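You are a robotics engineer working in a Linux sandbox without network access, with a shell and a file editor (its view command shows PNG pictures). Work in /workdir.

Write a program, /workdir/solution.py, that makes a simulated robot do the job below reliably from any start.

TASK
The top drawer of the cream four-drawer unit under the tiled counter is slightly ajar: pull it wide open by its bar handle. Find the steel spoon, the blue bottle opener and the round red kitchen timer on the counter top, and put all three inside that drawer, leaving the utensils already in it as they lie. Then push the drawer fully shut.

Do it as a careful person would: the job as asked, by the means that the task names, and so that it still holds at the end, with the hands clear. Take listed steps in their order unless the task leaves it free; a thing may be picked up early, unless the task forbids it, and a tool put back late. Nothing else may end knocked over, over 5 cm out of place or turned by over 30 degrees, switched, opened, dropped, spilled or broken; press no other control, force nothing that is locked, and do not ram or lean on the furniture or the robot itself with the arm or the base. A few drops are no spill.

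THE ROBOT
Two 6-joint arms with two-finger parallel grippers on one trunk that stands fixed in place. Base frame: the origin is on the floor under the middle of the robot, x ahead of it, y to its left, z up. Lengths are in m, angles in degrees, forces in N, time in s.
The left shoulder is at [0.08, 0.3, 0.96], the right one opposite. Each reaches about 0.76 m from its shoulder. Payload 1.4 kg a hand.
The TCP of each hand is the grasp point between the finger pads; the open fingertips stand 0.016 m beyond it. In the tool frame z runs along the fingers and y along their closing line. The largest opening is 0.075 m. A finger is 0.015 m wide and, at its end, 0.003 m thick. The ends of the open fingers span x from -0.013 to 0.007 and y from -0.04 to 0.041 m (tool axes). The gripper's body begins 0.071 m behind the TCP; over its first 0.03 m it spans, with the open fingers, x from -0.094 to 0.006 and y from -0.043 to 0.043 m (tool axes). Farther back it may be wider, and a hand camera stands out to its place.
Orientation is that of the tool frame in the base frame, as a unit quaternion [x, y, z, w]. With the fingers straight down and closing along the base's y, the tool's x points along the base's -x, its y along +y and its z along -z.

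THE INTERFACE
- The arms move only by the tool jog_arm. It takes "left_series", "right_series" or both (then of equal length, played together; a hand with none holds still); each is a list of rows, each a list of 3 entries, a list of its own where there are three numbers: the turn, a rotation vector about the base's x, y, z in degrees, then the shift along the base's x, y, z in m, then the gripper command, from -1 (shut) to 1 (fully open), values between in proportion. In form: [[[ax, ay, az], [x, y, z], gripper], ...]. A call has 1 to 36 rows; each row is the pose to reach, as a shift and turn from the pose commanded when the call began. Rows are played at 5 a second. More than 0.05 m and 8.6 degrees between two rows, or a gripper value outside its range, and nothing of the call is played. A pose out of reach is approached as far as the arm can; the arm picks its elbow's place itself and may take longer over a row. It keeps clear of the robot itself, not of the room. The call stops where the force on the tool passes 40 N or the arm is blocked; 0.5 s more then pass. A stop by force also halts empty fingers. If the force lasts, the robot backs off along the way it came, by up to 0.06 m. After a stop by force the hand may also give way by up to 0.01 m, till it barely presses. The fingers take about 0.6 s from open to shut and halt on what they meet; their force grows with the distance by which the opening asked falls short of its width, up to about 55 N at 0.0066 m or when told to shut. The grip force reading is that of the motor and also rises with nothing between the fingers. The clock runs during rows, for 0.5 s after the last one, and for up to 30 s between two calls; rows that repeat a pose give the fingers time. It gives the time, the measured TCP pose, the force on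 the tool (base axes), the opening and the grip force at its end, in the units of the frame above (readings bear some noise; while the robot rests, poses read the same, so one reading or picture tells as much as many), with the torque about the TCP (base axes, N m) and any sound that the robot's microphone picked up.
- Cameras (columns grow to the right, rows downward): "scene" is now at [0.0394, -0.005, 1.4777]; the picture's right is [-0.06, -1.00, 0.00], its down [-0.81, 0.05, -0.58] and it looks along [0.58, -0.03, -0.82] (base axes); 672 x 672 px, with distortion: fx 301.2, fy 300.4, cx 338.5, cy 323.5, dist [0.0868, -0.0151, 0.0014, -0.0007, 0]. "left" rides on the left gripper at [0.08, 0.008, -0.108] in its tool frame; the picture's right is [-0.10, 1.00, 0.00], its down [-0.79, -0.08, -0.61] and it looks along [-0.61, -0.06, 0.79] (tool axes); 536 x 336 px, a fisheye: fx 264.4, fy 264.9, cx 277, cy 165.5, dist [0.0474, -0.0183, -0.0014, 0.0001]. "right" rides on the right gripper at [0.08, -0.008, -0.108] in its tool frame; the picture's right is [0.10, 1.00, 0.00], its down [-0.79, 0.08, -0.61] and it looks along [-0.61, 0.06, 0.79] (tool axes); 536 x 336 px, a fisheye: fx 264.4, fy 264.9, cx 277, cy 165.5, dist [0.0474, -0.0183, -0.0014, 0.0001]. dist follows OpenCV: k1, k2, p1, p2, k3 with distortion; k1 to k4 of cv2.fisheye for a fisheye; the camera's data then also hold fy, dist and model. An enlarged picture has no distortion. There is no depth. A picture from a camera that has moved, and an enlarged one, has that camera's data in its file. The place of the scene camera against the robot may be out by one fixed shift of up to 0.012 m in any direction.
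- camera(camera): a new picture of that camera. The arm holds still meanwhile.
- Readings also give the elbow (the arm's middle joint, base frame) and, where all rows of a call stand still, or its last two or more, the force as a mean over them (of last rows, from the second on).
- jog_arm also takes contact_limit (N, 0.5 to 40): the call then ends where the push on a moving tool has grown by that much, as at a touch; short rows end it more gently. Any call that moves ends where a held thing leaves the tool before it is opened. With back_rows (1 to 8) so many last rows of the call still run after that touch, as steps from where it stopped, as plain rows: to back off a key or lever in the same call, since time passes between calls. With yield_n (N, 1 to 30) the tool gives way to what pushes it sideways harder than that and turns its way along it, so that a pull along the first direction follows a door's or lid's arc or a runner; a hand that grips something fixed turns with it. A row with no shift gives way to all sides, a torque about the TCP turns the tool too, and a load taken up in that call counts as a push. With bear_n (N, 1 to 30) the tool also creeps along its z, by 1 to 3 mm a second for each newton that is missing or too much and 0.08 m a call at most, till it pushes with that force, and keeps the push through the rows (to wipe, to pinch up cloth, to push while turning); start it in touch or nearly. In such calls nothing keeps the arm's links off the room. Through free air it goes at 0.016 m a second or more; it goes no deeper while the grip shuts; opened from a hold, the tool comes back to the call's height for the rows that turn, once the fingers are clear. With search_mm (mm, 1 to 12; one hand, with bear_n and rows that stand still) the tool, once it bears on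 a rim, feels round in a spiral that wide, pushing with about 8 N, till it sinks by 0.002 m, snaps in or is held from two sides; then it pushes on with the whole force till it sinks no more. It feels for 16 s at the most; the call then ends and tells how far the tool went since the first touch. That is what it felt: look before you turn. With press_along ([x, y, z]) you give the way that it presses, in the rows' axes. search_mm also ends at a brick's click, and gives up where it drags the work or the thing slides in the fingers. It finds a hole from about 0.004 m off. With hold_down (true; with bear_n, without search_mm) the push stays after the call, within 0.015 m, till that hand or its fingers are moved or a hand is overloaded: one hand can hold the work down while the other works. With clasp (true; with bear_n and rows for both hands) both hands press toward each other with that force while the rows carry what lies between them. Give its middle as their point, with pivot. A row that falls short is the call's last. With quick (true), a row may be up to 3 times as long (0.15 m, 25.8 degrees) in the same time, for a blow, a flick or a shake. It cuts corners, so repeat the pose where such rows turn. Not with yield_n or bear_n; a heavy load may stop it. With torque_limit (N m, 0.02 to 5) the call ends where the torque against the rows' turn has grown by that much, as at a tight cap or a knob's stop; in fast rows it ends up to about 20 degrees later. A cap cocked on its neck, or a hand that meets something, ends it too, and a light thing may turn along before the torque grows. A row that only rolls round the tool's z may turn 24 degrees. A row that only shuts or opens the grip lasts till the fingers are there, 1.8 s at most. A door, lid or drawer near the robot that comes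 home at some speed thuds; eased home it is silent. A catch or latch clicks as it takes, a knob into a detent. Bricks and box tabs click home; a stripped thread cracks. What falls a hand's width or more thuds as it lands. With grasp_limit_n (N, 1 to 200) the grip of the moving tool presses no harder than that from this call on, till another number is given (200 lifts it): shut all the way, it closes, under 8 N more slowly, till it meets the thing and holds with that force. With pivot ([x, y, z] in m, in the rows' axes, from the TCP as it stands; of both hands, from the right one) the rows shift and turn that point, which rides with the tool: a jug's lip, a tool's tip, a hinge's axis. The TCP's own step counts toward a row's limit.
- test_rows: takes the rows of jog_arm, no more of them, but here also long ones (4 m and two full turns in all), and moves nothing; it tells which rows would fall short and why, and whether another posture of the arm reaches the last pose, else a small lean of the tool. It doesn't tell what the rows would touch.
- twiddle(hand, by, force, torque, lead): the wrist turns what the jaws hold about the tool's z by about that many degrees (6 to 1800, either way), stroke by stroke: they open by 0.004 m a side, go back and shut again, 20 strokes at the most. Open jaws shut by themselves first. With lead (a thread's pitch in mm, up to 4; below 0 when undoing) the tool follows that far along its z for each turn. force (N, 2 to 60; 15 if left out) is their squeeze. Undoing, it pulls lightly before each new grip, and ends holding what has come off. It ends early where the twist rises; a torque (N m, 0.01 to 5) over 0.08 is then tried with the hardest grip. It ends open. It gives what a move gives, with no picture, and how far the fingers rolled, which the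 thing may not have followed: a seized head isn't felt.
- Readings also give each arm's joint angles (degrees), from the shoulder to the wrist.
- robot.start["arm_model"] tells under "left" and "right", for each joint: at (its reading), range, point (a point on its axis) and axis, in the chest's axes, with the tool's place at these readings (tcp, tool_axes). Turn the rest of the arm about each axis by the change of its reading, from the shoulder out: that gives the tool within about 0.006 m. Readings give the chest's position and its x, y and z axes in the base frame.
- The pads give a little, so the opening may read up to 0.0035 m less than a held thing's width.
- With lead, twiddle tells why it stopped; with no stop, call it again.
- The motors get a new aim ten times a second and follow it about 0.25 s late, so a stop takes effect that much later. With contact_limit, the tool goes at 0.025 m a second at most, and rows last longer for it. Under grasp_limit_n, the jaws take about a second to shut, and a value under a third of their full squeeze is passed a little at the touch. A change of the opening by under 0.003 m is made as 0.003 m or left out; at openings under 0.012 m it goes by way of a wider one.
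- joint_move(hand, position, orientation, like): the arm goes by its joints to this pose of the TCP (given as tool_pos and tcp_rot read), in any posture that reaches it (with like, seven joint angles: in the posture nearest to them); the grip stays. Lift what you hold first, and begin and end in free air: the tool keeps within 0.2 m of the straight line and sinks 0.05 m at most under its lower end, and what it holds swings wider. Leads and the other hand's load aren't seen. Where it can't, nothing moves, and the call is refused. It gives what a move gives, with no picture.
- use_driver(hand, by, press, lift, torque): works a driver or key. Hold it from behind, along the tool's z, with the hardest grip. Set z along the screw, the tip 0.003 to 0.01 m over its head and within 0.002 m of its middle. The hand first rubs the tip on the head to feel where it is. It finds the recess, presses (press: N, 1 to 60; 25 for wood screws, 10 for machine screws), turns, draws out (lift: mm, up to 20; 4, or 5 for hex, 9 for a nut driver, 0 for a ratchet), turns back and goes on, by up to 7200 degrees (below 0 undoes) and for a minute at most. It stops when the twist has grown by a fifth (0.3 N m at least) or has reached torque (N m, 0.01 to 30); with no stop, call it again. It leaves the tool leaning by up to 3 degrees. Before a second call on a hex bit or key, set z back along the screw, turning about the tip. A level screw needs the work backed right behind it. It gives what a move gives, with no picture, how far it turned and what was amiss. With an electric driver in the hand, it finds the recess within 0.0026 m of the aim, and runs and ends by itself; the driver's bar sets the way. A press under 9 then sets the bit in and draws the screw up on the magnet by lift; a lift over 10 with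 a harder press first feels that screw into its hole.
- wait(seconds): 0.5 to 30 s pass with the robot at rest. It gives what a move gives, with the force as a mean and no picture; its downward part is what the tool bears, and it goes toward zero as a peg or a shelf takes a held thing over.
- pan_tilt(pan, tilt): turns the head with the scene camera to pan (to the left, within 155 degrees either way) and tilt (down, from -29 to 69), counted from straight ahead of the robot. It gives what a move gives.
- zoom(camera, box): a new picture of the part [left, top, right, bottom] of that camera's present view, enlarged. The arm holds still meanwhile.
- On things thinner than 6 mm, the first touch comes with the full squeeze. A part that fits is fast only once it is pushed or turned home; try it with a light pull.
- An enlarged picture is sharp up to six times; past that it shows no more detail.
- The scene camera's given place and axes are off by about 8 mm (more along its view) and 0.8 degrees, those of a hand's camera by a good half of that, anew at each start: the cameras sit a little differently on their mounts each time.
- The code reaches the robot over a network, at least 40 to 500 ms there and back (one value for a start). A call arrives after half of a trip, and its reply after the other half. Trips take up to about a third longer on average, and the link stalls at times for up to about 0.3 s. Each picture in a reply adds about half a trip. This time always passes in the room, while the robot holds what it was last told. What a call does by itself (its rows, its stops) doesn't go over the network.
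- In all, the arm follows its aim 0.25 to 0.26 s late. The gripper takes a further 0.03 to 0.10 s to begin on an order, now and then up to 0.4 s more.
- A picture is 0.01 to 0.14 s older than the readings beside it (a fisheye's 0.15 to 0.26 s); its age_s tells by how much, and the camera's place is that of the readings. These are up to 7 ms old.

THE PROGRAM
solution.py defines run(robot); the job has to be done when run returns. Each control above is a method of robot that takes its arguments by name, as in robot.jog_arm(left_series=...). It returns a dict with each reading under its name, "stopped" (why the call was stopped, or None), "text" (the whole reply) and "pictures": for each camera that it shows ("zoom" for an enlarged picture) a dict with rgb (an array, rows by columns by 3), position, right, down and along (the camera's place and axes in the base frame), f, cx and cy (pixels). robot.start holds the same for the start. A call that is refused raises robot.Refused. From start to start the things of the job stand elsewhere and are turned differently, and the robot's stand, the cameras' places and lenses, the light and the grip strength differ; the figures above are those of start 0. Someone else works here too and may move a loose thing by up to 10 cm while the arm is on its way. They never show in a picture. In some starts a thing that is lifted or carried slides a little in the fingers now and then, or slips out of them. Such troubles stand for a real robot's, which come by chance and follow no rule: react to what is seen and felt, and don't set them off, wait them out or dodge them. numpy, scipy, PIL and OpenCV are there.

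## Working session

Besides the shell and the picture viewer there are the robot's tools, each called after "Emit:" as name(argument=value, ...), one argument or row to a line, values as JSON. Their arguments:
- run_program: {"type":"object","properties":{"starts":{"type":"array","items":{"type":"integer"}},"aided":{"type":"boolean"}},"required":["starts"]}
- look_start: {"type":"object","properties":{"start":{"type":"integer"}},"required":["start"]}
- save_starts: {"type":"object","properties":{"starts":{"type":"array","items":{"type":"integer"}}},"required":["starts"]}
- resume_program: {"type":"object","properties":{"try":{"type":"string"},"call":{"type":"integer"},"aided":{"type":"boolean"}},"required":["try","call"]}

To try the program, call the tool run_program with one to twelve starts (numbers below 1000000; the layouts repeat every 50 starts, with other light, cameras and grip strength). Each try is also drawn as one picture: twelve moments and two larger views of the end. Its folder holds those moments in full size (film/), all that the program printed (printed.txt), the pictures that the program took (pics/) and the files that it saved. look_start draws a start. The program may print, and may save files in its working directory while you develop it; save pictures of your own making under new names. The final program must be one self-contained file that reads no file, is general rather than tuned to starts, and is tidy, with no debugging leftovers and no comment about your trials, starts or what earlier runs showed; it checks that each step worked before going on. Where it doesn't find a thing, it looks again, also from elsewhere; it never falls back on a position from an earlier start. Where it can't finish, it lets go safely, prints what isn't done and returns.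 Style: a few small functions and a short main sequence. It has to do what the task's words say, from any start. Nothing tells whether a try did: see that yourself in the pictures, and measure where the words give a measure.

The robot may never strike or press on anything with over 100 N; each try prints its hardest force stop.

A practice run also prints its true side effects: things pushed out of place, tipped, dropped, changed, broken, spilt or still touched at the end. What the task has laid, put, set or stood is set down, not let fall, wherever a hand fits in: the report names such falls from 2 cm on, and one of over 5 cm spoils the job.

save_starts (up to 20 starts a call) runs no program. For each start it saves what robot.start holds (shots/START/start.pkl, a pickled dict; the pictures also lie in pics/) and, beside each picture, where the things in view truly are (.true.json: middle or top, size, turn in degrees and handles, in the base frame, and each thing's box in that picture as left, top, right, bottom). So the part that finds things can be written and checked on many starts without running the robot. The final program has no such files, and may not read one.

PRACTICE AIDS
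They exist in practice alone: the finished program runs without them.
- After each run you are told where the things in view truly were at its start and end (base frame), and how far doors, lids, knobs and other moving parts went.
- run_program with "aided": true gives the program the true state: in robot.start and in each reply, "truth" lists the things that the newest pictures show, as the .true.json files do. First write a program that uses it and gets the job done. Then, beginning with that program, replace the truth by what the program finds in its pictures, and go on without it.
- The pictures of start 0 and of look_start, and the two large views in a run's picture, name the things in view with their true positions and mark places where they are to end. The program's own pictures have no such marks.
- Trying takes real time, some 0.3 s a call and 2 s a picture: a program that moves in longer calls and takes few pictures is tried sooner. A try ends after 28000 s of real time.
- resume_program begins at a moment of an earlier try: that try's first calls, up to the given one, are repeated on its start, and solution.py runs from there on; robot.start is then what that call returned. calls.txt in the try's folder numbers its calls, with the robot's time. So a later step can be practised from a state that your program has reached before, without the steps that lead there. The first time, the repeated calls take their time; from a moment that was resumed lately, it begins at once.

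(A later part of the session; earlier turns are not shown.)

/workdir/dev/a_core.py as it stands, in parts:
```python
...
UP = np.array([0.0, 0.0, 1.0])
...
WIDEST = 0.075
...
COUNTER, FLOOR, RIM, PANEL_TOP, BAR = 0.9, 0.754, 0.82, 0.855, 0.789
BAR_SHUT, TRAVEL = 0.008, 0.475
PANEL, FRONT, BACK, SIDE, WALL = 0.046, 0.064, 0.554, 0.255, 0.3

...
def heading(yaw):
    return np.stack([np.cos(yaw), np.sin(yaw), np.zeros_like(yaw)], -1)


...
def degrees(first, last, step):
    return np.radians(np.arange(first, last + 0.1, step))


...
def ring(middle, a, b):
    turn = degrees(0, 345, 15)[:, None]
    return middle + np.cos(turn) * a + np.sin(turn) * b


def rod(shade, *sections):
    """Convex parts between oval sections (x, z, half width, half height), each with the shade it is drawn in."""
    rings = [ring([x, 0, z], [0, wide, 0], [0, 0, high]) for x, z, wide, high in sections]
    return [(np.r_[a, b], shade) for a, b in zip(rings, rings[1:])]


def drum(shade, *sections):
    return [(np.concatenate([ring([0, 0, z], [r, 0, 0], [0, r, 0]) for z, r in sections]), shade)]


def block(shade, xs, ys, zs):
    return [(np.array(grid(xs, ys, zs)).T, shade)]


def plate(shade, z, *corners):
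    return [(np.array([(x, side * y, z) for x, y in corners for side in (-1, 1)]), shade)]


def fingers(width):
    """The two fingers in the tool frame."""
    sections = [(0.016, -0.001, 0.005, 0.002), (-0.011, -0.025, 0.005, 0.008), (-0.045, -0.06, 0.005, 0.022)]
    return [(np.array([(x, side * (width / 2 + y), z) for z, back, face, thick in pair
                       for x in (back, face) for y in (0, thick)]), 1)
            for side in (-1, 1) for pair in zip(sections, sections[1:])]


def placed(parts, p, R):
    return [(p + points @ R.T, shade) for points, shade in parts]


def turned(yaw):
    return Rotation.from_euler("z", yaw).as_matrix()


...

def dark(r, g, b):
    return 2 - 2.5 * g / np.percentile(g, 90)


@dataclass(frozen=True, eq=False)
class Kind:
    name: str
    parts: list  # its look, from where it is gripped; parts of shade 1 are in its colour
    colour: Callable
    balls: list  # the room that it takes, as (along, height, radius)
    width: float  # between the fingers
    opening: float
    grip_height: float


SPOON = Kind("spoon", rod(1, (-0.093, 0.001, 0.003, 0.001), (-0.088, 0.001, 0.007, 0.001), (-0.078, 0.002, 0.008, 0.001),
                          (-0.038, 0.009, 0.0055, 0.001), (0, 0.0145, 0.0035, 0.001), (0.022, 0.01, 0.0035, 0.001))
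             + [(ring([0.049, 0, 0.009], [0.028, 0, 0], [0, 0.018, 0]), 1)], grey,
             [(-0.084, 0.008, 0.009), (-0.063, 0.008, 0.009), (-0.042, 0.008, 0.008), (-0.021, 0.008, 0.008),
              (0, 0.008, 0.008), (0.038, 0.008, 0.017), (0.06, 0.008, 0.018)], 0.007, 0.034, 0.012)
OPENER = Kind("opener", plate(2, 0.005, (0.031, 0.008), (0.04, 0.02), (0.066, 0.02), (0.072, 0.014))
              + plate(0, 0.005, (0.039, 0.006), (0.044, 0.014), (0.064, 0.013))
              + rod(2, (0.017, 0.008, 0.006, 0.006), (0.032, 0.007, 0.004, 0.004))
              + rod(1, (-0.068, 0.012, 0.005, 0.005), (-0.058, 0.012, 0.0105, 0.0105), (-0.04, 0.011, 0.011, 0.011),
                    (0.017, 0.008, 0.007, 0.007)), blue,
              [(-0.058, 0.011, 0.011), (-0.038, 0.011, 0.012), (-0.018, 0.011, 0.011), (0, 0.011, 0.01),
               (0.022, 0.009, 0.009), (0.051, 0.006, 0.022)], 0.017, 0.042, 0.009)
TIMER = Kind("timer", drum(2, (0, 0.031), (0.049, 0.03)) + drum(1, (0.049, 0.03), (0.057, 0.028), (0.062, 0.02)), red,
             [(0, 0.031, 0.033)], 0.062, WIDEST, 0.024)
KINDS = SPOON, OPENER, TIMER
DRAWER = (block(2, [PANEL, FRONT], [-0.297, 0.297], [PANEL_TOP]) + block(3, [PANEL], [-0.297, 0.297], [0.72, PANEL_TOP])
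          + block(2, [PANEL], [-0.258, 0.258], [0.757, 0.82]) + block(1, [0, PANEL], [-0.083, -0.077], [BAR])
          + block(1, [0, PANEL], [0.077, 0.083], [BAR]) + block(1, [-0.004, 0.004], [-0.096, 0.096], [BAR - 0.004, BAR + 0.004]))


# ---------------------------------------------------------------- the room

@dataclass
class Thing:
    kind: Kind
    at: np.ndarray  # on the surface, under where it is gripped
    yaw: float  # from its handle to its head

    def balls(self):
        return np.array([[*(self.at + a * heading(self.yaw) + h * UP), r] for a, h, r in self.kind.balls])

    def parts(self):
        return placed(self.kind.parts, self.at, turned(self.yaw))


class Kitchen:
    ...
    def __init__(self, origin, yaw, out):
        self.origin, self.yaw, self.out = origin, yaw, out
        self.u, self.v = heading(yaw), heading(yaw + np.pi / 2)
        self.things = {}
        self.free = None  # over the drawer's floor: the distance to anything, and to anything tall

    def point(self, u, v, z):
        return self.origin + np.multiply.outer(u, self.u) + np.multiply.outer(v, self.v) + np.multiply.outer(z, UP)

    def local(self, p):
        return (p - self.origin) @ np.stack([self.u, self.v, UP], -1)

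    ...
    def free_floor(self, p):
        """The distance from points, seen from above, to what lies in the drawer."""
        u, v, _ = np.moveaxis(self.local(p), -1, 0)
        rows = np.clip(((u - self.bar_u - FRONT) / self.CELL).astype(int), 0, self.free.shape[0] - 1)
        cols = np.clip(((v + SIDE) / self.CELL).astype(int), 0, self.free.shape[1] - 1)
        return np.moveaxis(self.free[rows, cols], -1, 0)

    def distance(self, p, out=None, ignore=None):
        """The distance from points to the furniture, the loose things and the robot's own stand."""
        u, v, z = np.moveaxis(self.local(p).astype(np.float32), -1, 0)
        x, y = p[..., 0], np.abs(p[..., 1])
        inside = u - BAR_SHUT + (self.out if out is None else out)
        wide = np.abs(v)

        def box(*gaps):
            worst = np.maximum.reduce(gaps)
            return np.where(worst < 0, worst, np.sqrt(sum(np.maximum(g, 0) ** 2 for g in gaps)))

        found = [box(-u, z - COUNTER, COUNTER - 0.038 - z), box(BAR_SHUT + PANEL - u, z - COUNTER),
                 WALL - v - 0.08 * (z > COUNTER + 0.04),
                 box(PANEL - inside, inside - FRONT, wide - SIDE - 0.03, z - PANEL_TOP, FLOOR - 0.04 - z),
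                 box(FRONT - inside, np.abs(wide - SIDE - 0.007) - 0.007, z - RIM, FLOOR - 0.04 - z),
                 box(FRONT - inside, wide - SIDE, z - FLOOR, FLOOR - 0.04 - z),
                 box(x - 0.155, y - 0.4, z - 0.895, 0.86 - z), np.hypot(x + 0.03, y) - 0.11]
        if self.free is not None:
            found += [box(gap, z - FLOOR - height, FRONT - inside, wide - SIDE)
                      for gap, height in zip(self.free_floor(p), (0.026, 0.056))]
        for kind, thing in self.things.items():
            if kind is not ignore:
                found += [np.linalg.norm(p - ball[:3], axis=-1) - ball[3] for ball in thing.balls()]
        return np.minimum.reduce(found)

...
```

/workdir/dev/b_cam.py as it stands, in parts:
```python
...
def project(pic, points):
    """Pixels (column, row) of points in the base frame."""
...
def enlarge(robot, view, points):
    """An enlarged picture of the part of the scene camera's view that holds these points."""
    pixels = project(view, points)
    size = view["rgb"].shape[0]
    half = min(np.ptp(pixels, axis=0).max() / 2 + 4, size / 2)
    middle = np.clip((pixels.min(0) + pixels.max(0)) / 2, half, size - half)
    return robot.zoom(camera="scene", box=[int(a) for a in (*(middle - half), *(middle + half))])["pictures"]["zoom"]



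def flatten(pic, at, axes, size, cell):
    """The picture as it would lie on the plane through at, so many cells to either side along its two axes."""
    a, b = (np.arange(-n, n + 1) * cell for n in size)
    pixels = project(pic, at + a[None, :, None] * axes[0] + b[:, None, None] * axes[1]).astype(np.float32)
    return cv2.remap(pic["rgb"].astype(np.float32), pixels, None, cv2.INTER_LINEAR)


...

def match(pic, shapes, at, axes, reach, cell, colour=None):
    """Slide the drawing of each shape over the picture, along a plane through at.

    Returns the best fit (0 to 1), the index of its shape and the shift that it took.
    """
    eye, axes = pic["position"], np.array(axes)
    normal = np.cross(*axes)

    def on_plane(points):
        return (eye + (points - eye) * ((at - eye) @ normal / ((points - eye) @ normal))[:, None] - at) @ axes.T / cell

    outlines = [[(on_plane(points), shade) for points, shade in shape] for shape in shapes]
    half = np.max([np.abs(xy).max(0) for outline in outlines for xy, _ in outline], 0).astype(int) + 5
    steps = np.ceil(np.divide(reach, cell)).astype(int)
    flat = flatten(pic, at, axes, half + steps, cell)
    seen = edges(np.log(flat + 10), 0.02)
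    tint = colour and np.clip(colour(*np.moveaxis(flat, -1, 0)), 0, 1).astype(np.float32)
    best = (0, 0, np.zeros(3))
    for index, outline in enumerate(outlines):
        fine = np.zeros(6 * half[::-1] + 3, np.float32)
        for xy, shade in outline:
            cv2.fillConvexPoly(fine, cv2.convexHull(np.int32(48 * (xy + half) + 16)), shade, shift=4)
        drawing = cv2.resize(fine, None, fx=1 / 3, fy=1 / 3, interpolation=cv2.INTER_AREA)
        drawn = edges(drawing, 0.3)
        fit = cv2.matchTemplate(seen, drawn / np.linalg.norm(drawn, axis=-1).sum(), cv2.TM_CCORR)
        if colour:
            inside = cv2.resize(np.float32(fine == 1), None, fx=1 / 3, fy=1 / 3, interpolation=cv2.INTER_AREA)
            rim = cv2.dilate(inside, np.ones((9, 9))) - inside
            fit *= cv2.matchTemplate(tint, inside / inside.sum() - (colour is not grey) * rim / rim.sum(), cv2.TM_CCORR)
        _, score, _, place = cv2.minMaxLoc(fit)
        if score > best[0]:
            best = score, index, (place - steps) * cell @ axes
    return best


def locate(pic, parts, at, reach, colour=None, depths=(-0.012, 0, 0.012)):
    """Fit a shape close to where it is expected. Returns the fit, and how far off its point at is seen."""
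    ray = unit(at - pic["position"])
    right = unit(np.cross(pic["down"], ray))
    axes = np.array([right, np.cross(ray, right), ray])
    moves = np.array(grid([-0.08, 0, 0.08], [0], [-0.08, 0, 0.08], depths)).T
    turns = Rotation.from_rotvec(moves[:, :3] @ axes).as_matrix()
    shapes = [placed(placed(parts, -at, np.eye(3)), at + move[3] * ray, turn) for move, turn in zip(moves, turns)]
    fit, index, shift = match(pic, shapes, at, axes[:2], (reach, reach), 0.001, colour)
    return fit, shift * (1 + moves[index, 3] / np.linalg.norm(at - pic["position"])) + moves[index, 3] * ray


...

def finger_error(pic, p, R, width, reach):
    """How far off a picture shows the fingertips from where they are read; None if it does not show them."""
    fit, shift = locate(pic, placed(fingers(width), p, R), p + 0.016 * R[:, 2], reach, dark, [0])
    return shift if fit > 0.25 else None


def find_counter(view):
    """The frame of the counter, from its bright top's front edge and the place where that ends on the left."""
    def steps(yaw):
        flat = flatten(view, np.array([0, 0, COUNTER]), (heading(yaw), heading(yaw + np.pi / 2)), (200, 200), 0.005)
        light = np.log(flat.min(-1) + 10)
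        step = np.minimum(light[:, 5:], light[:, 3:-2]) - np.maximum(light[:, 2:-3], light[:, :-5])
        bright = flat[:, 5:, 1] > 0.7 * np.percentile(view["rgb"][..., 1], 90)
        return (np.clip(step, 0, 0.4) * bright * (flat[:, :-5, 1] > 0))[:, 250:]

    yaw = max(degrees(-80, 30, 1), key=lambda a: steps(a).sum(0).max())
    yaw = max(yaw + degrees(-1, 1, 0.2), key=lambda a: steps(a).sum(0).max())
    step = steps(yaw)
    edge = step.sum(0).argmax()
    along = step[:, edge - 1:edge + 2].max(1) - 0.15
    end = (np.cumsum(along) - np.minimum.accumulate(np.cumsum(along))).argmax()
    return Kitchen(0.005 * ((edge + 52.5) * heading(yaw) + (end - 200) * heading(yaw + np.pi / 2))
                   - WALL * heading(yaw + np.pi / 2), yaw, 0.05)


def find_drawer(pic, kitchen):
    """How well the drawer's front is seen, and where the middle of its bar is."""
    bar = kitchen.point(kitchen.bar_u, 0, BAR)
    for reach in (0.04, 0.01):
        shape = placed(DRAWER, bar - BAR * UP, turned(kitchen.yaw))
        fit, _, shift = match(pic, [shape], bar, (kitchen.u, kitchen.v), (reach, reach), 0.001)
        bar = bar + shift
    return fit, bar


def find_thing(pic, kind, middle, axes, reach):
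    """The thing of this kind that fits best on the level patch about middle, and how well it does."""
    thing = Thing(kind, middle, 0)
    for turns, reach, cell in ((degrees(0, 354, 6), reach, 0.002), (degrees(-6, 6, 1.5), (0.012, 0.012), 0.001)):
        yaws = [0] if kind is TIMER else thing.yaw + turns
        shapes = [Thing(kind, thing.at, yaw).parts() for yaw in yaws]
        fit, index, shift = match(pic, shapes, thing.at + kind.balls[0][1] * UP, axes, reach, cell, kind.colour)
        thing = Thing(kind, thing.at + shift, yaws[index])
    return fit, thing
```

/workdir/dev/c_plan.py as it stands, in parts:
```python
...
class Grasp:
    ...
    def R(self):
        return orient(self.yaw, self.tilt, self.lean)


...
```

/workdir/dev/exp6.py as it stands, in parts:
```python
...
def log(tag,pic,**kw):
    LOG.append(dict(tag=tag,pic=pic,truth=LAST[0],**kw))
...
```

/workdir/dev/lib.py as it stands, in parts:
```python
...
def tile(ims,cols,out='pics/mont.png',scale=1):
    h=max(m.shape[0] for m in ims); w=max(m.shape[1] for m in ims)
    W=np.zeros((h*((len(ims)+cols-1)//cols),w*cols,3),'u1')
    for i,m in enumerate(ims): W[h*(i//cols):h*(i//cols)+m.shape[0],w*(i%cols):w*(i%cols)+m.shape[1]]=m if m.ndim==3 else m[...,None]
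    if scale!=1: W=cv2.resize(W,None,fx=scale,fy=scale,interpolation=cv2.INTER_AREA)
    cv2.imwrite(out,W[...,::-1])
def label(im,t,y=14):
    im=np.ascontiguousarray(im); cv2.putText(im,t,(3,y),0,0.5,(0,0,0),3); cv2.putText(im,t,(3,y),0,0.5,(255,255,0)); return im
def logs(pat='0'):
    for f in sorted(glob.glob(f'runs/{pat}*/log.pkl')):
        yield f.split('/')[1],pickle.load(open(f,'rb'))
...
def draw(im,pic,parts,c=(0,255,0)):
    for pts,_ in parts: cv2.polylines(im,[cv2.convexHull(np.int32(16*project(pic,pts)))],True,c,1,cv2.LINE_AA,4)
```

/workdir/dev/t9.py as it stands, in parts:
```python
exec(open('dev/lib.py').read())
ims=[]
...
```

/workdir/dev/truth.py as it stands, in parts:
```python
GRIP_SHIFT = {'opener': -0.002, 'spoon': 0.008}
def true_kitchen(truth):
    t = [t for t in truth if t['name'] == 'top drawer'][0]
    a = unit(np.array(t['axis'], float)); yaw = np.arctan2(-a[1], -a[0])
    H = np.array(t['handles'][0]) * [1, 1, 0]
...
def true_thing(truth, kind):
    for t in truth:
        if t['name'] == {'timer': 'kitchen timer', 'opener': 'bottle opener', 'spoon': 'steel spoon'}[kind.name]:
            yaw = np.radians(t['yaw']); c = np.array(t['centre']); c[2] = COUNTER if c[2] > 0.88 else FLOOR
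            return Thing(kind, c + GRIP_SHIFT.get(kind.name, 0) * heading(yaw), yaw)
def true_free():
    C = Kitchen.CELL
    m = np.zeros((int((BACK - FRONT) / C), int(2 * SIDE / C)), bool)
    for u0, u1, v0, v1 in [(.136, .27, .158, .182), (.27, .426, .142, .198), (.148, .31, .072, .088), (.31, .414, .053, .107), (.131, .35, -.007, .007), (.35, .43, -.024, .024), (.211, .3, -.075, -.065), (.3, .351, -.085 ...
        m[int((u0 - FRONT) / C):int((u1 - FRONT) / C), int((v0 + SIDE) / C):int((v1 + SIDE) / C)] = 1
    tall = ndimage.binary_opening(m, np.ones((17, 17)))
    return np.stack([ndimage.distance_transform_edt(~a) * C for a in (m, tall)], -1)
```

View /workdir/pics/mont.png

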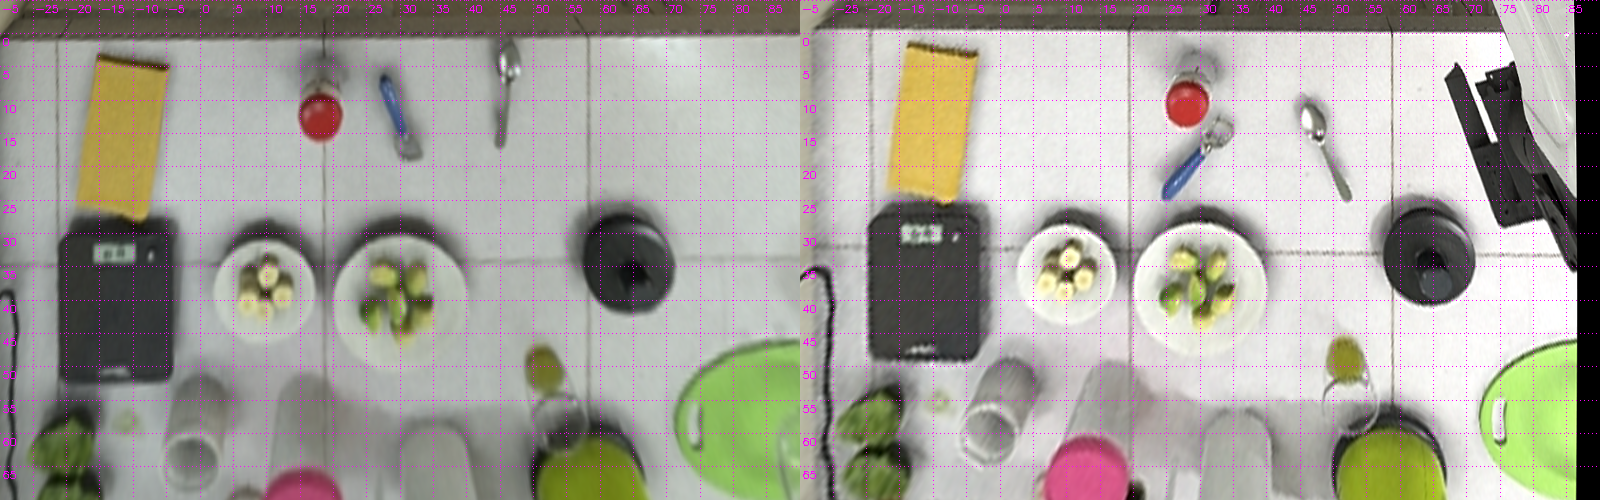

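```bash
cd /workdir; mkdir -p dev/old; cp dev/a_core.py dev/b_cam.py dev/c_plan.py dev/d_arm.py dev/old/
python - <<'EOF'
import re
s=open('dev/a_core.py').read()
s=s.replace('''def dark(r, g, b):
    return 2 - 2.5 * g / np.percentile(g, 90)
''','''def dark(r, g, b):
    return 2 - 2.5 * g / np.percentile(g, 90)


def pale(r, g, b):
    warmth = (r - b) / (r + b + 20)
    return 12 * (np.median(warmth) - warmth)
''')
a=s.index('@dataclass(frozen=True, eq=False)'); b=s.index('# ---------------------------------------------------------------- the room')
s=s[:a]+'''@dataclass(frozen=True, eq=False)
class Kind:
    name: str
    parts: list  # its look, from where it is gripped; parts of shade 1 are in its colour
    colour: Callable
    balls: list  # the room that it takes, as (along, height, radius)
    fit: float  # the least fit at which it counts as seen
    width: float = 0  # between the fingers
    opening: float = 0
    grip_height: float = 0


SPOON = Kind(
    "spoon",
    rod(1, (-0.093, 0.001, 0.003, 0.001), (-0.088, 0.001, 0.007, 0.001), (-0.078, 0.002, 0.008, 0.001),
        (-0.038, 0.009, 0.0055, 0.001), (0, 0.0145, 0.0035, 0.001), (0.022, 0.01, 0.0035, 0.001))
    + [(np.r_[ring([0.049, 0, 0.009], [0.028, 0, 0], [0, 0.018, 0]),
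              ring([0.049, 0, 0.002], [0.014, 0, 0], [0, 0.009, 0])], 1)],
    grey, [(-0.084, 0.008, 0.009), (-0.063, 0.008, 0.009), (-0.042, 0.008, 0.008), (-0.021, 0.008, 0.008),
           (0, 0.008, 0.008), (0.019, 0.008, 0.008), (0.038, 0.008, 0.017), (0.06, 0.008, 0.018)],
    fit=0.36, width=0.007, opening=0.034, grip_height=0.012)
OPENER = Kind(
    "bottle opener",
    plate(2, 0.005, (0.031, 0.008), (0.04, 0.02), (0.066, 0.02), (0.072, 0.014))
    + plate(0, 0.005, (0.039, 0.006), (0.044, 0.014), (0.064, 0.013))
    + rod(2, (0.017, 0.008, 0.006, 0.006), (0.032, 0.007, 0.004, 0.004))
    + rod(1, (-0.068, 0.012, 0.005, 0.005), (-0.058, 0.012, 0.0105, 0.0105), (-0.04, 0.011, 0.011, 0.011),
          (0.017, 0.008, 0.007, 0.007)),
    blue, [(-0.058, 0.011, 0.011), (-0.038, 0.011, 0.012), (-0.018, 0.011, 0.011), (0, 0.011, 0.01),
           (0.022, 0.009, 0.009), (0.051, 0.006, 0.022)],
    fit=0.15, width=0.017, opening=0.042, grip_height=0.009)
TIMER = Kind(
    "timer", drum(2, (0, 0.031), (0.049, 0.03)) + drum(1, (0.049, 0.03), (0.057, 0.028), (0.062, 0.02)),
    red, [(0, 0.031, 0.033)], fit=0.2, width=0.062, opening=WIDEST, grip_height=0.024)
CUP = Kind(
    "measuring cup",
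    drum(1, (0, 0.035), (0.052, 0.039)) + drum(3, (0.052, 0.039)) + plate(2, 0.05, (0.04, 0.008), (0.12, 0.01)),
    None, [(0, 0.038, 0.04), (0.055, 0.048, 0.011), (0.075, 0.048, 0.011), (0.095, 0.048, 0.011), (0.113, 0.048, 0.011)],
    fit=0.3)
WANTED = SPOON, OPENER, TIMER
HANDLE = (placed(rod(1, (-0.096, 0, 0.006, 0.006), (0.096, 0, 0.006, 0.006)), 0, turned(np.pi / 2))
          + block(1, [0, PANEL], [-0.083, -0.077], [-0.003, 0.003]) + block(1, [0, PANEL], [0.077, 0.083], [-0.003, 0.003]))
DRAWER = placed(block(2, [PANEL, FRONT], [-HALF, HALF], [PANEL_TOP]) + block(3, [PANEL], [-HALF, HALF], [0.72, PANEL_TOP])
                + block(2, [PANEL], [-0.258, 0.258], [0.757, 0.82]), -BAR * UP, np.eye(3)) + HANDLE


'''+s[b:]
s=s.replace("PANEL, FRONT, BACK, SIDE, WALL = 0.046, 0.064, 0.554, 0.255, 0.3","PANEL, FRONT, BACK, SIDE, HALF, WALL = 0.046, 0.064, 0.554, 0.255, 0.297, 0.3")
s=s.replace("self.free = None  # over the drawer's floor: the distance to anything, and to anything tall","self.free = None  # over the drawer's floor: the distance to the flat utensils in it")
s=s.replace("return np.moveaxis(self.free[rows, cols], -1, 0)","return self.free[rows, cols]")
s=s.replace("wide - SIDE - 0.03, z - PANEL_TOP","wide - HALF, z - PANEL_TOP")
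s=s.replace("                 WALL - v - 0.08 * (z > COUNTER + 0.04),\n","                 box(CLUTTER - u, z - COUNTER - 0.045), WALL - v - 0.08 * (z > COUNTER + 0.04),\n")
s=s.replace("BAR_SHUT, TRAVEL = 0.008, 0.475","BAR_SHUT, TRAVEL, CLUTTER = 0.008, 0.475, 0.285")
s=s.replace('''            found += [box(gap, z - FLOOR - height, FRONT - inside, wide - SIDE)
                      for gap, height in zip(self.free_floor(p), (0.026, 0.056))]''','''            found.append(box(self.free_floor(p), z - FLOOR - 0.026, FRONT - inside, wide - SIDE))''')
open('dev/a_core.py','w').write(s)

s=open('dev/b_cam.py').read()
s=s.replace('''["pictures"]["zoom"]



''','''["pictures"]["zoom"]


''')
s=s.replace("def flatten(pic, at, axes, size, cell):","def flatten(pic, at, axes, size, cell, border=cv2.BORDER_REPLICATE):")
s=s.replace("pixels, None, cv2.INTER_LINEAR)","pixels, None, cv2.INTER_LINEAR, borderMode=border)")
s=s.replace("def match(pic, shapes, at, axes, reach, cell, colour=None):","def match(pic, shapes, at, axes, reach, cell, colour=None, pull=0):")
s=s.replace('''    """Slide the drawing of each shape over the picture, along a plane through at.
''','''    """Slide the drawing of each shape over the picture, along a plane through at; pull favours small shifts.
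''')
s=s.replace('''    best = (0, 0, np.zeros(3))
''','''    weight = 1 - pull * np.add.outer(*(np.linspace(-1, 1, 2 * n + 1) ** 2 for n in steps[::-1]))
    best = (0, 0, np.zeros(3))
''')
s=s.replace('''            fit *= cv2.matchTemplate(tint, inside / inside.sum() - (colour is not grey) * rim / rim.sum(), cv2.TM_CCORR)
        _, score, _, place = cv2.minMaxLoc(fit)''','''            pattern = inside / inside.sum() - (colour is not grey) * rim / rim.sum()
            fit *= np.maximum(cv2.matchTemplate(tint, pattern, cv2.TM_CCORR), 0)
        _, score, _, place = cv2.minMaxLoc(fit * weight)''')
s=s.replace("0.001, colour)\n    return fit, shift *","0.001, colour, pull=0.3)\n    return fit, shift *")
a=s.index('def finger_error'); b=s.index('def find_counter')
s=s[:a]+'''def find_fingers(pic, p, R, width, reach):
    """How well a picture shows the fingertips, and how far from where they are read."""
    return locate(pic, placed(fingers(width), p, R), p + 0.016 * R[:, 2], reach, dark, [0])


'''+s[b:]
s=s.replace("        flat = flatten(view, np.array([0, 0, COUNTER]), (heading(yaw), heading(yaw + np.pi / 2)), (200, 200), 0.005)",
"        axes = heading(yaw), heading(yaw + np.pi / 2)\n        flat = flatten(view, COUNTER * UP, axes, (200, 200), 0.005, cv2.BORDER_CONSTANT)")
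s=s.replace("(edge + 52.5)","(edge + 51.5)")
a=s.index('def find_drawer')
s=s[:a]+'''def find_drawer(pic, kitchen):
    """How well the drawer's front is seen anywhere along its travel, and where the middle of its bar is."""
    def fit_near(bar, reach, cell):
        shape = placed(DRAWER, bar, turned(kitchen.yaw))
        fit, _, shift = match(pic, [shape], bar, (kitchen.u, kitchen.v), (reach, reach), cell)
        return fit, bar + shift

    rough = [fit_near(kitchen.point(BAR_SHUT - out, 0, BAR), 0.05, 0.002)[1] for out in np.arange(0.02, TRAVEL, 0.07)]
    return max((fit_near(bar, 0.01, 0.001) for bar in rough), key=lambda found: found[0])


def find_thing(pic, kind, middle, axes, reach):
    """The thing of this kind that fits best on the level patch about middle, or None."""
    thing = Thing(kind, middle, 0)
    for turns, reach, cell in ((degrees(0, 354, 6), reach, 0.002), (degrees(-6, 6, 1.5), (0.012, 0.012), 0.001)):
        yaws = [0] if kind is TIMER else thing.yaw + turns
        shapes = [Thing(kind, thing.at, yaw).parts() for yaw in yaws]
        fit, index, shift = match(pic, shapes, thing.at + kind.balls[0][1] * UP, axes, reach, cell, kind.colour)
        thing = Thing(kind, thing.at + shift, yaws[index])
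    seen(kind, fit, thing, pic)  # dbg
    return thing if fit > kind.fit else None


def map_floor(pic, kitchen):
    """The distance to the nearest flat utensil, for each cell of the open drawer's floor."""
    u, v = np.meshgrid(kitchen.bar_u + np.arange(FRONT, BACK, kitchen.CELL), np.arange(-SIDE, SIDE, kitchen.CELL),
                       indexing="ij")
    eye = kitchen.local(pic["position"])

    def sight(height):
        share = (height - FLOOR) / (eye[2] - FLOOR)
        return u + share * (eye[0] - u), v + share * (eye[1] - v)

    visible = ((np.minimum(sight(PANEL_TOP)[0], u) > kitchen.bar_u + FRONT + 0.012) & (sight(COUNTER - 0.04)[0] < -0.012)
               & (np.maximum(np.abs(sight(RIM)[1]), np.abs(v)) < SIDE - 0.016))
    light = cv2.GaussianBlur(np.log(pic["rgb"].astype(np.float32) + 20), (0, 0), 1)
    slope = np.hypot(cv2.Sobel(light, -1, 1, 0), cv2.Sobel(light, -1, 0, 1)).max(-1) / 8
    for thing in kitchen.things.values():
        for points, _ in thing.parts():
            outline = cv2.convexHull(np.int32(project(pic, points)))
            cv2.polylines(cv2.fillConvexPoly(slope, outline, 0), [outline], True, 0, thickness=15)
    pixels = project(pic, kitchen.point(u, v, FLOOR + 0.005)).astype(np.float32)
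    busy = np.uint8(visible & (cv2.remap(slope, pixels, None, cv2.INTER_LINEAR) > 0.035))
    busy = ndimage.binary_fill_holes(cv2.morphologyEx(busy, cv2.MORPH_CLOSE, np.ones((5, 5))))
    labels, _ = ndimage.label(ndimage.binary_erosion(busy))
    return kitchen.CELL * ndimage.distance_transform_edt((labels == 0) | (np.bincount(labels.ravel())[labels] < 40))
'''
open('dev/b_cam.py','w').write(s)
s=open('dev/truth.py').read()
s=s.replace("{'opener': -0.002, 'spoon': 0.008}","{'bottle opener': -0.002, 'spoon': 0.008, 'measuring cup': -0.0435}").replace("'opener': 'bottle opener'","'bottle opener': 'bottle opener', 'measuring cup': 'measuring cup'")
s=s.replace(", (.198, .285, -.2, -.12), (.285, .39, -.17, -.15)]","]")
s=s[:s.index("    tall = ")]+"    return ndimage.distance_transform_edt(~m) * C\n"
open('dev/truth.py','w').write(s)
s=open('dev/lib.py').read()
s+='''
SEEN=[]
def seen(kind,fit,thing,pic): SEEN.append((kind.name,fit,thing))
'''
open('dev/lib.py','w').write(s)
EOF
cat > dev/t8.py <<'EOF'
exec(open('dev/lib.py').read())
ims=[]
for n,L in logs('0'):
    for e in L:
        if e['tag']=='drawer':
            k=true_kitchen(e['truth']); t0=time.time(); fit,bar=find_drawer(e['pic'],k); l=k.local(bar); k.origin=k.origin+l[1]*k.v+(l[0]-k.bar_u)*k.u; t1=time.time()
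            cup=find_thing(e['pic'],CUP,k.point(k.bar_u/2+0.03,0,FLOOR),(k.u,k.v),(-k.bar_u/2-0.05,SIDE-0.03))
            print(n,f'{fit:.2f} {SEEN[-1][1]:.2f}',(k.local(cup.at)-[k.bar_u,0,0]).round(3),np.degrees(cup.yaw-k.yaw).round()%360,round(t1-t0,1),round(time.time()-t1,1))
            k.things[CUP]=cup
            free=map_floor(e['pic'],k)
            tr=true_free()==0
            im2=np.dstack([(free[:245,:255]==0)*255,tr*0,tr*255]).astype('u1')
            for b in cup.balls():
                l=k.local(b[:3]); cv2.circle(im2,(int((l[1]+SIDE)/.002),int((l[0]-k.bar_u-FRONT)/.002)),int(b[3]/.002),(0,255,0))
            ims.append(label(im2[::-1,::-1],n+f' {fit:.2f}')); break
    for e in L:
        if e['tag'] in('shut','front'):
            k=true_kitchen(e['truth']); fit,bar=find_drawer(e['pic'],k); print('    ',e['tag'],round(fit,2),k.out,(k.local(bar)-[k.bar_u,0,0]).round(3))
tile(ims,6)
EOF
python dev/t8.py
```

```text
008_start0 0.56 0.63 [ 0.242 -0.157  0.754] 0.0 0.4 0.4
     front 0.48 0.05 [ 0.001 -0.014  0.789]
     shut 0.35 0.0 [-0.035 -0.031  0.789]
009_start13 0.57 0.71 [ 0.247 -0.162  0.754] 2.0 0.4 0.4
     front 0.5 0.05 [-0.001 -0.012  0.789]
     shut 0.4 0.0 [-0.004 -0.013  0.789]
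009_start4 0.55 0.65 [ 0.242 -0.154  0.754] 0.0 0.3 0.4
     front 0.44 0.05 [-0.023 -0.019  0.789]
     shut 0.33 0.0 [-0.124 -0.033  0.789]
010_start51 0.53 0.68 [ 0.242 -0.163  0.754] 0.0 0.3 0.4
     front 0.45 0.05 [-0.008 -0.016  0.789]
010_start52 0.49 0.56 [ 0.243 -0.159  0.754] 0.0 0.3 0.4
     front 0.53 0.05 [-0.003  0.001  0.789]
010_start53 0.54 0.67 [ 0.243 -0.156  0.754] 0.0 0.3 0.4
     front 0.46 0.05 [ 0.002 -0.022  0.789]
011_start105 0.58 0.67 [ 0.243 -0.162  0.754] 0.0 0.3 0.4
     front 0.45 0.05 [0.014 0.015 0.789]
011_start156 0.58 0.67 [ 0.245 -0.157  0.754] 0.0 0.3 0.4
     front 0.49 0.05 [-0.006 -0.003  0.789]
011_start207 0.59 0.68 [ 0.241 -0.153  0.754] 0.0 0.3 0.4
     front 0.5 0.05 [-0.016 -0.01   0.789]
011_start258 0.56 0.69 [ 0.244 -0.165  0.754] 0.0 0.3 0.4
     front 0.48 0.05 [-0.016 -0.003  0.789]
011_start310 0.58 0.61 [ 0.248 -0.167  0.754] 0.0 0.3 0.4
     front 0.42 0.05 [0.003 0.022 0.789]
011_start361 0.56 0.68 [ 0.245 -0.158  0.754] 0.0 0.3 0.4
     front 0.46 0.05 [-0.006  0.006  0.789]
012_start156 0.58 0.68 [ 0.245 -0.157  0.754] 0.0 0.3 0.4
     front 0.49 0.05 [-0.006 -0.003  0.789]
     shut 0.39 0.0342 [-0.005 -0.003  0.789]
012_start361 0.56 0.69 [ 0.245 -0.159  0.754] 0.0 0.3 0.4
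     front 0.48 0.05 [-0.006  0.006  0.789]
     shut 0.29 0.0 [-0.009  0.006  0.789]
012_start51 0.53 0.68 [ 0.242 -0.164  0.754] 0.0 0.3 0.4
     front 0.46 0.05 [-0.008 -0.016  0.789]
     shut 0.34 0.0 [-0.084 -0.047  0.789]
012_start52 0.44 0.49 [ 0.244 -0.16   0.754] 0.0 0.3 0.4
     front 0.54 0.05 [-0.003  0.001  0.789]
     shut 0.45 0.0 [-0.006  0.     0.789]
```

View /workdir/pics/mont.png

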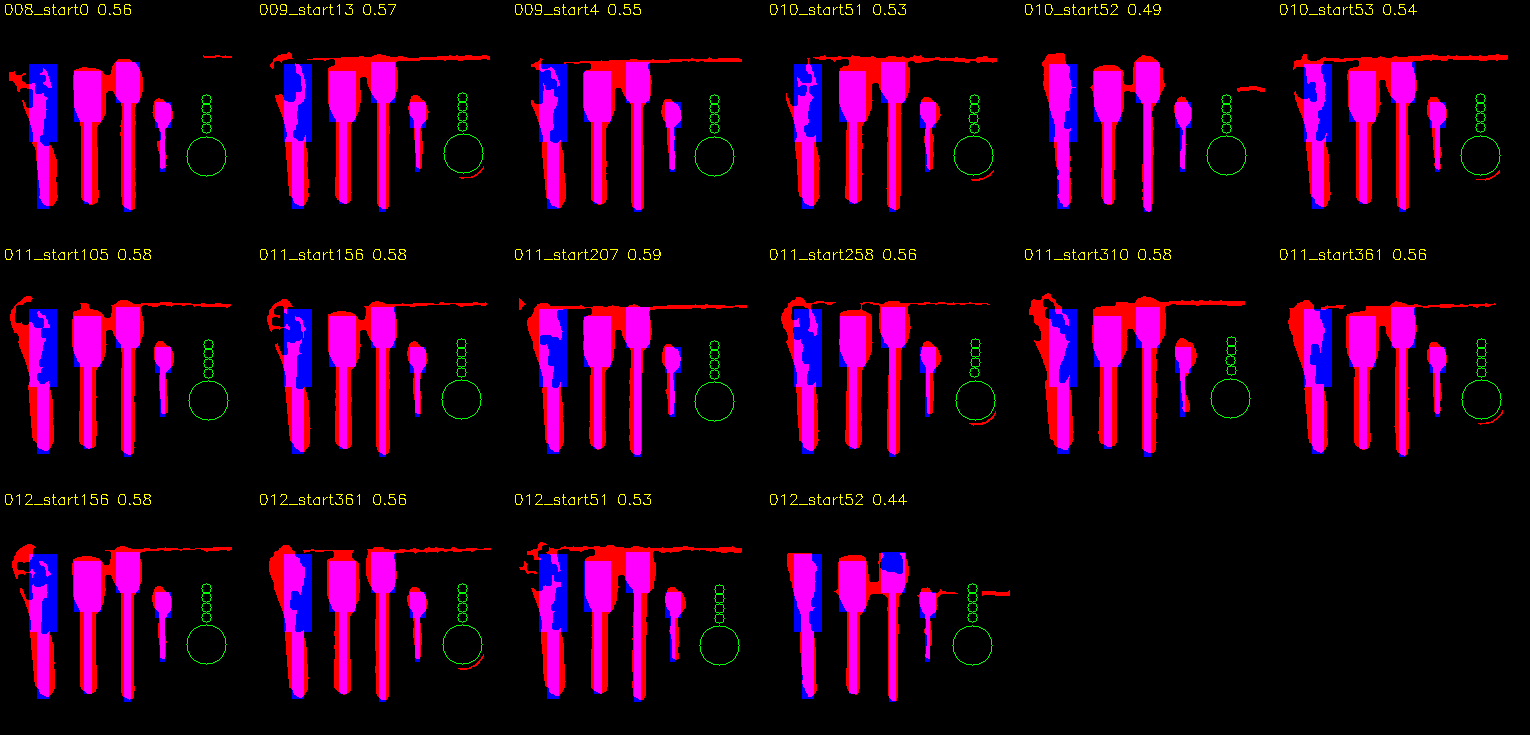

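```bash
cd /workdir; python - <<'EOF'
s=open('dev/a_core.py').read()
a=s.index('DRAWER = placed('); b=s.index('# ---------------------------------------------------------------- the room')
s=s[:a]+'''DRAWER = (block(2, [PANEL, FRONT], [-HALF, HALF], [PANEL_TOP - BAR]) + block(3, [PANEL], [-HALF, HALF], [-0.069, 0.066])
          + block(2, [PANEL], [-0.258, 0.258], [-0.032, 0.031]) + HANDLE)
SLAB = block(4, [0], [-0.34, WALL], [COUNTER - 0.038, COUNTER]) + block(5, [0, 0.13], [-0.34, WALL], [COUNTER])


'''+s[b:]
open('dev/a_core.py','w').write(s)
s=open('dev/b_cam.py').read()
a=s.index('def find_drawer'); b=s.index('def find_thing')
s=s[:a]+'''def find_drawer(pic, kitchen):
    """Set the kitchen's origin and the drawer's extension as the picture shows them; False if it does not."""
    origin, out = kitchen.origin, 0
    for changes, reach, cell in ((np.arange(0, TRAVEL, 0.006), 0.05, 0.003), (np.linspace(-0.01, 0.01, 9), 0.01, 0.0015)):
        shapes = [placed(placed(DRAWER, [BAR_SHUT - out - change, 0, BAR], np.eye(3)) + SLAB, origin, turned(kitchen.yaw))
                  for change in changes]
        fit, index, shift = match(pic, shapes, origin + BAR * UP, (kitchen.u, kitchen.v), (reach, reach), cell)
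        origin, out = origin + shift, out + changes[index]
    note('drawer', fit, out)  # dbg
    if fit > 0.25:
        kitchen.origin, kitchen.out = origin, out
    return fit > 0.25


'''+s[b:]
s=s.replace("labels, _ = ndimage.label(ndimage.binary_erosion(busy))","labels, _ = ndimage.label(ndimage.binary_opening(ndimage.binary_erosion(busy), np.ones((6, 1))))")
open('dev/b_cam.py','w').write(s)
s=open('dev/lib.py').read()
s+='''NOTES=[]
def note(*a): NOTES.append(a)
'''
open('dev/lib.py','w').write(s)
EOF
cat > dev/t8.py <<'EOF'
exec(open('dev/lib.py').read())
for n,L in logs('0'):
    s=n; done=set()
    for e in L:
        if e['tag'] in('shut','front','drawer') and e['tag'] not in done:
            done.add(e['tag'])
            kt=true_kitchen(e['truth']); k=find_counter(L[0]['pic']); t0=time.time(); find_drawer(e['pic'],k); s+=f" | {e['tag']} {NOTES[-1][1]:.2f} out {kt.out:.3f} d {1e3*(k.out-kt.out):.0f} o {(1e3*kt.local(k.origin)[:2]).round()}"
    print(s,round(time.time()-t0,1))
EOF
python dev/t8.py
```

```text
008_start0 | front 0.45 out 0.050 d 7 o [  9. -12.] | drawer 0.39 out 0.441 d 4 o [ 12. -13.] | shut 0.35 out 0.000 d 11 o [ 12. -11.] 0.9
009_start13 | front 0.47 out 0.050 d 7 o [  7. -11.] | drawer 0.45 out 0.433 d 14 o [13. -9.] | shut 0.39 out 0.000 d 16 o [ 12. -14.] 0.9
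009_start4 | front 0.49 out 0.050 d 7 o [-12. -16.] | drawer 0.38 out 0.435 d 4 o [ -8. -13.] | shut 0.36 out 0.000 d 14 o [ -8. -18.] 0.9
010_start51 | front 0.43 out 0.050 d 40 o [32. -9.] | drawer 0.43 out 0.434 d 12 o [  6. -11.] 1.0
010_start52 | front 0.45 out 0.050 d 48 o [47.  1.] | drawer 0.40 out 0.379 d 47 o [46. -1.] 1.0
010_start53 | front 0.48 out 0.050 d 7 o [  9. -20.] | drawer 0.40 out 0.437 d 7 o [ 14. -19.] 1.0
011_start105 | front 0.45 out 0.050 d 41 o [56. 17.] | drawer 0.44 out 0.432 d 15 o [29. 13.] 1.0
011_start156 | front 0.47 out 0.050 d 7 o [ 3. -4.] | drawer 0.46 out 0.434 d 10 o [ 9. -1.] 1.0
011_start207 | front 0.41 out 0.050 d 37 o [ 21. -22.] | drawer 0.39 out 0.435 d 2 o [ -3. -17.] 0.9
011_start258 | front 0.45 out 0.050 d 8 o [-7. -1.] | drawer 0.42 out 0.435 d 15 o [-1. -1.] 0.9
011_start310 | front 0.42 out 0.050 d 41 o [46. 33.] | drawer 0.44 out 0.430 d 20 o [19. 31.] 1.0
011_start361 | front 0.46 out 0.050 d 10 o [5. 5.] | drawer 0.44 out 0.432 d 10 o [7. 4.] 1.0
012_start156 | front 0.46 out 0.050 d 7 o [ 3. -3.] | drawer 0.45 out 0.434 d 10 o [9. 0.] | shut 0.39 out 0.034 d 41 o [37. -4.] 0.9
012_start361 | front 0.47 out 0.050 d 10 o [5. 5.] | drawer 0.44 out 0.433 d 11 o [8. 5.] | shut 0.32 out 0.000 d 119 o [35. 16.] 0.8
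012_start51 | front 0.46 out 0.050 d 7 o [ 1. -8.] | drawer 0.43 out 0.434 d 12 o [  6. -11.] | shut 0.39 out 0.000 d 16 o [  6. -11.] 0.8
012_start52 | front 0.45 out 0.050 d 48 o [47.  1.] | drawer 0.39 out 0.352 d 47 o [47. -1.] | shut 0.41 out 0.000 d 16 o [11.  1.] 0.8
```

```bash
cd /workdir; cat > dev/t9.py <<'EOF'
exec(open('dev/lib.py').read())
ims=[]
for n,L in logs('012'):
    for e in L:
        if e['tag']=='shut' and n[-2:] in('52','61','56'):
            k=true_kitchen(e['truth']); im=e['pic']['rgb'].copy(); ims.append(im.copy())
            draw(im,e['pic'],placed(placed(DRAWER,[k.bar_u,0,BAR],np.eye(3))+SLAB,k.origin,turned(k.yaw))); ims.append(im)
tile([i[130:560] for i in ims],2)
EOF
python dev/t9.py
```

```text
(no output)
```

View /workdir/pics/mont.png

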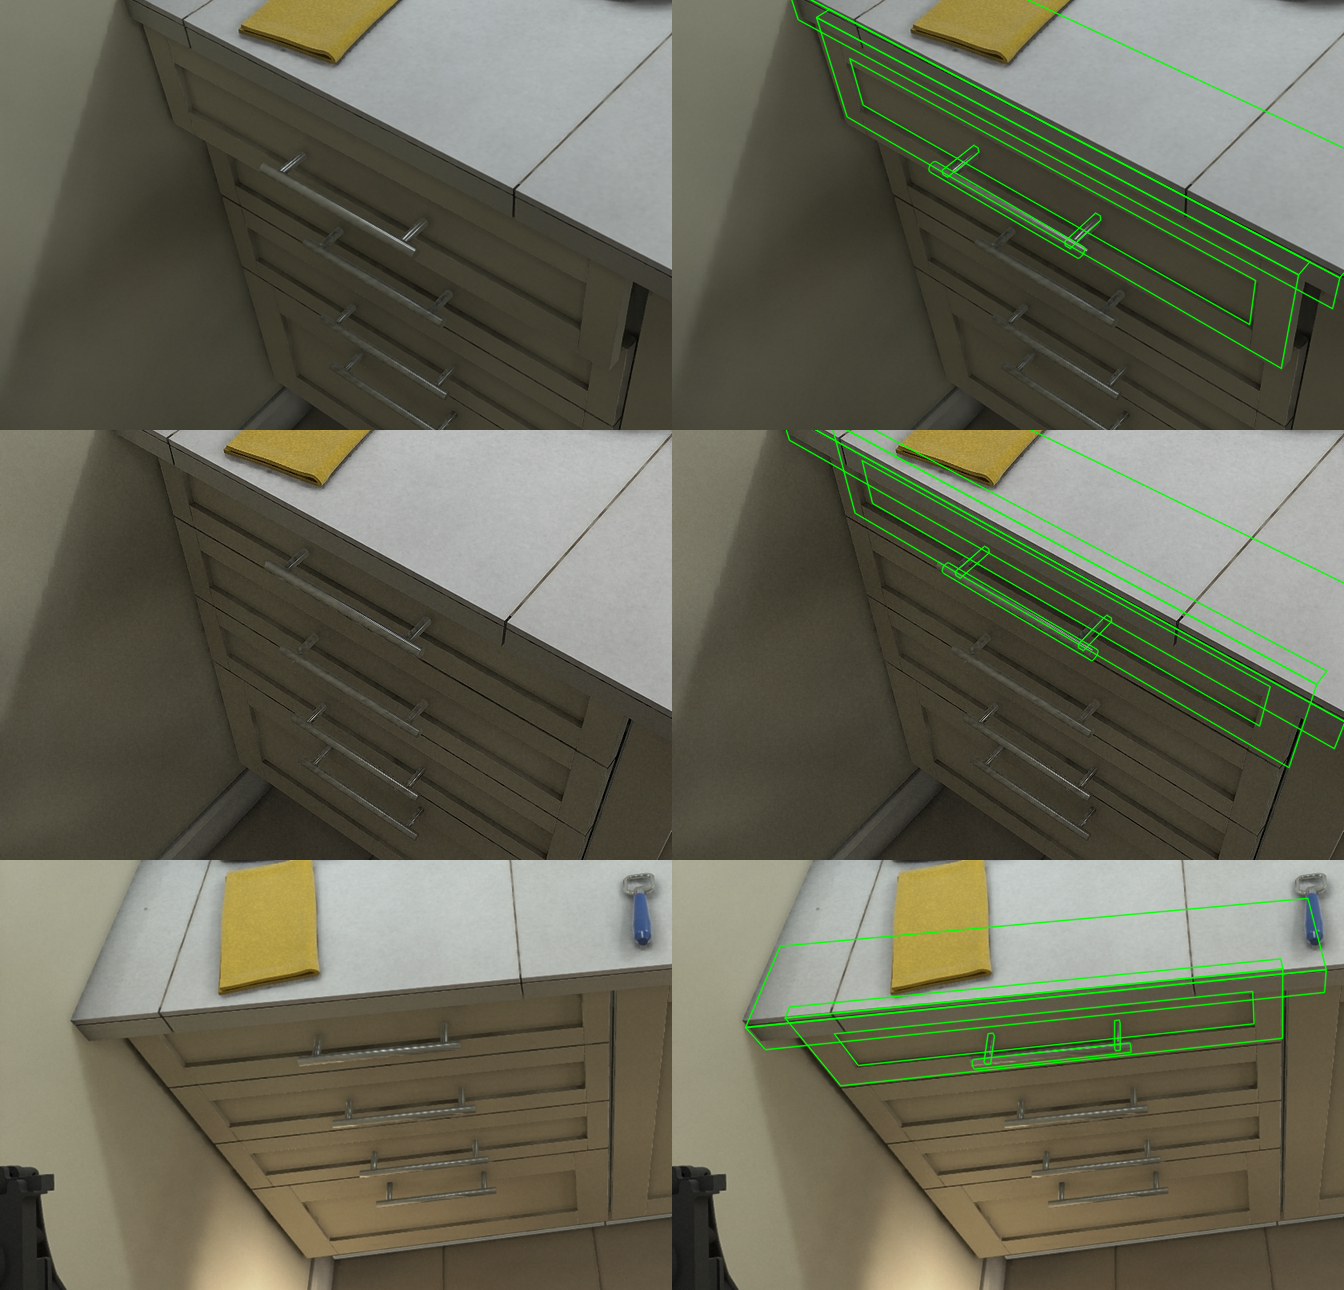

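```bash
cd /workdir; python - <<'EOF'
s=open('dev/a_core.py').read()
s=s.replace('''SLAB = block(4, [0], [-0.34, WALL], [COUNTER - 0.038, COUNTER]) + block(5, [0, 0.13], [-0.34, WALL], [COUNTER])
''','')
open('dev/a_core.py','w').write(s)
s=open('dev/b_cam.py').read()
a=s.index('def find_drawer'); b=s.index('def find_thing')
s=s[:a]+'''def find_bar(pic, kitchen, parts, outs, slack):
    """The middle of the drawer's bar as (u, v, z), sought near these extensions and slack to either side, or None."""
    def fit_near(bar, reach, cell):
        fit, _, shift = match(pic, [placed(parts, bar, turned(kitchen.yaw))], bar, (kitchen.u, kitchen.v), reach, cell)
        return fit, bar + shift

    rough = [fit_near(kitchen.point(BAR_SHUT - out, 0, BAR), (0.04, slack), 0.002)[1] for out in outs]
    fit, bar = max((fit_near(bar, (0.006, 0.006), 0.001) for bar in rough), key=lambda found: found[0])
    note('bar', fit, kitchen.local(bar))  # dbg
    return kitchen.local(bar) if fit > 0.25 else None


'''+s[b:]
open('dev/b_cam.py','w').write(s)
EOF
cat > dev/t8.py <<'EOF'
exec(open('dev/lib.py').read())
for n,L in logs('0'):
    s=n; done=set(); k=find_counter(L[0]['pic'])
    for e in L:
        if e['tag'] in('shut','front','drawer') and e['tag'] not in done:
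            done.add(e['tag'])
            kt=true_kitchen(e['truth']); t0=time.time()
            b=find_bar(e['pic'],k,*((HANDLE,[0.02],0.006) if e['tag']=='shut' else (DRAWER,np.arange(0.05,TRAVEL,0.07),0.05)))
            b=NOTES[-1][2]
            if e['tag']=='front': k.origin=k.origin+b[1]*k.v
            s+=f" | {e['tag']} {NOTES[-1][1]:.2f} out {kt.out:.3f} d {1e3*(BAR_SHUT-b[0]-kt.out):.0f} v {b[1]*1e3:.0f}"
    print(s,round(time.time()-t0,1))
EOF
python dev/t8.py
```

```text
008_start0 | front 0.45 out 0.050 d 4 v 24 | drawer 0.49 out 0.441 d -3 v 3 | shut 0.51 out 0.000 d -13 v 1 0.0
009_start13 | front 0.57 out 0.050 d 7 v 9 | drawer 0.59 out 0.433 d 8 v 2 | shut 0.64 out 0.000 d 3 v 0 0.0
009_start4 | front 0.53 out 0.050 d 6 v 23 | drawer 0.52 out 0.435 d -2 v -2 | shut 0.41 out 0.000 d -2 v 3 0.0
010_start51 | front 0.49 out 0.050 d 7 v 10 | drawer 0.63 out 0.434 d 6 v 0 0.3
010_start52 | front 0.55 out 0.050 d 7 v 10 | drawer 0.50 out 0.379 d 5 v -1 0.3
010_start53 | front 0.51 out 0.050 d 5 v 18 | drawer 0.46 out 0.437 d 2 v 9 0.3
011_start105 | front 0.51 out 0.050 d 7 v 8 | drawer 0.59 out 0.432 d 7 v -6 0.3
011_start156 | front 0.54 out 0.050 d 5 v 15 | drawer 0.62 out 0.434 d 2 v 4 0.3
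011_start207 | front 0.50 out 0.050 d 6 v 23 | drawer 0.55 out 0.435 d -3 v -2 0.3
011_start258 | front 0.50 out 0.050 d 10 v 7 | drawer 0.61 out 0.435 d 10 v 2 0.3
011_start310 | front 0.45 out 0.050 d 9 v 8 | drawer 0.57 out 0.430 d 14 v -18 0.3
011_start361 | front 0.48 out 0.050 d 8 v 10 | drawer 0.60 out 0.432 d 4 v -2 0.3
012_start156 | front 0.55 out 0.050 d 5 v 10 | drawer 0.62 out 0.434 d 2 v 4 | shut 0.50 out 0.034 d -2 v 4 0.0
012_start361 | front 0.50 out 0.050 d 8 v 9 | drawer 0.60 out 0.433 d 5 v -1 | shut 0.55 out 0.000 d -8 v 0 0.0
012_start51 | front 0.49 out 0.050 d 7 v 19 | drawer 0.63 out 0.434 d 6 v 1 | shut 0.47 out 0.000 d -2 v 1 0.0
012_start52 | front 0.56 out 0.050 d 7 v 10 | drawer 0.45 out 0.352 d 4 v -1 | shut 0.59 out 0.000 d 1 v -0 0.0
```

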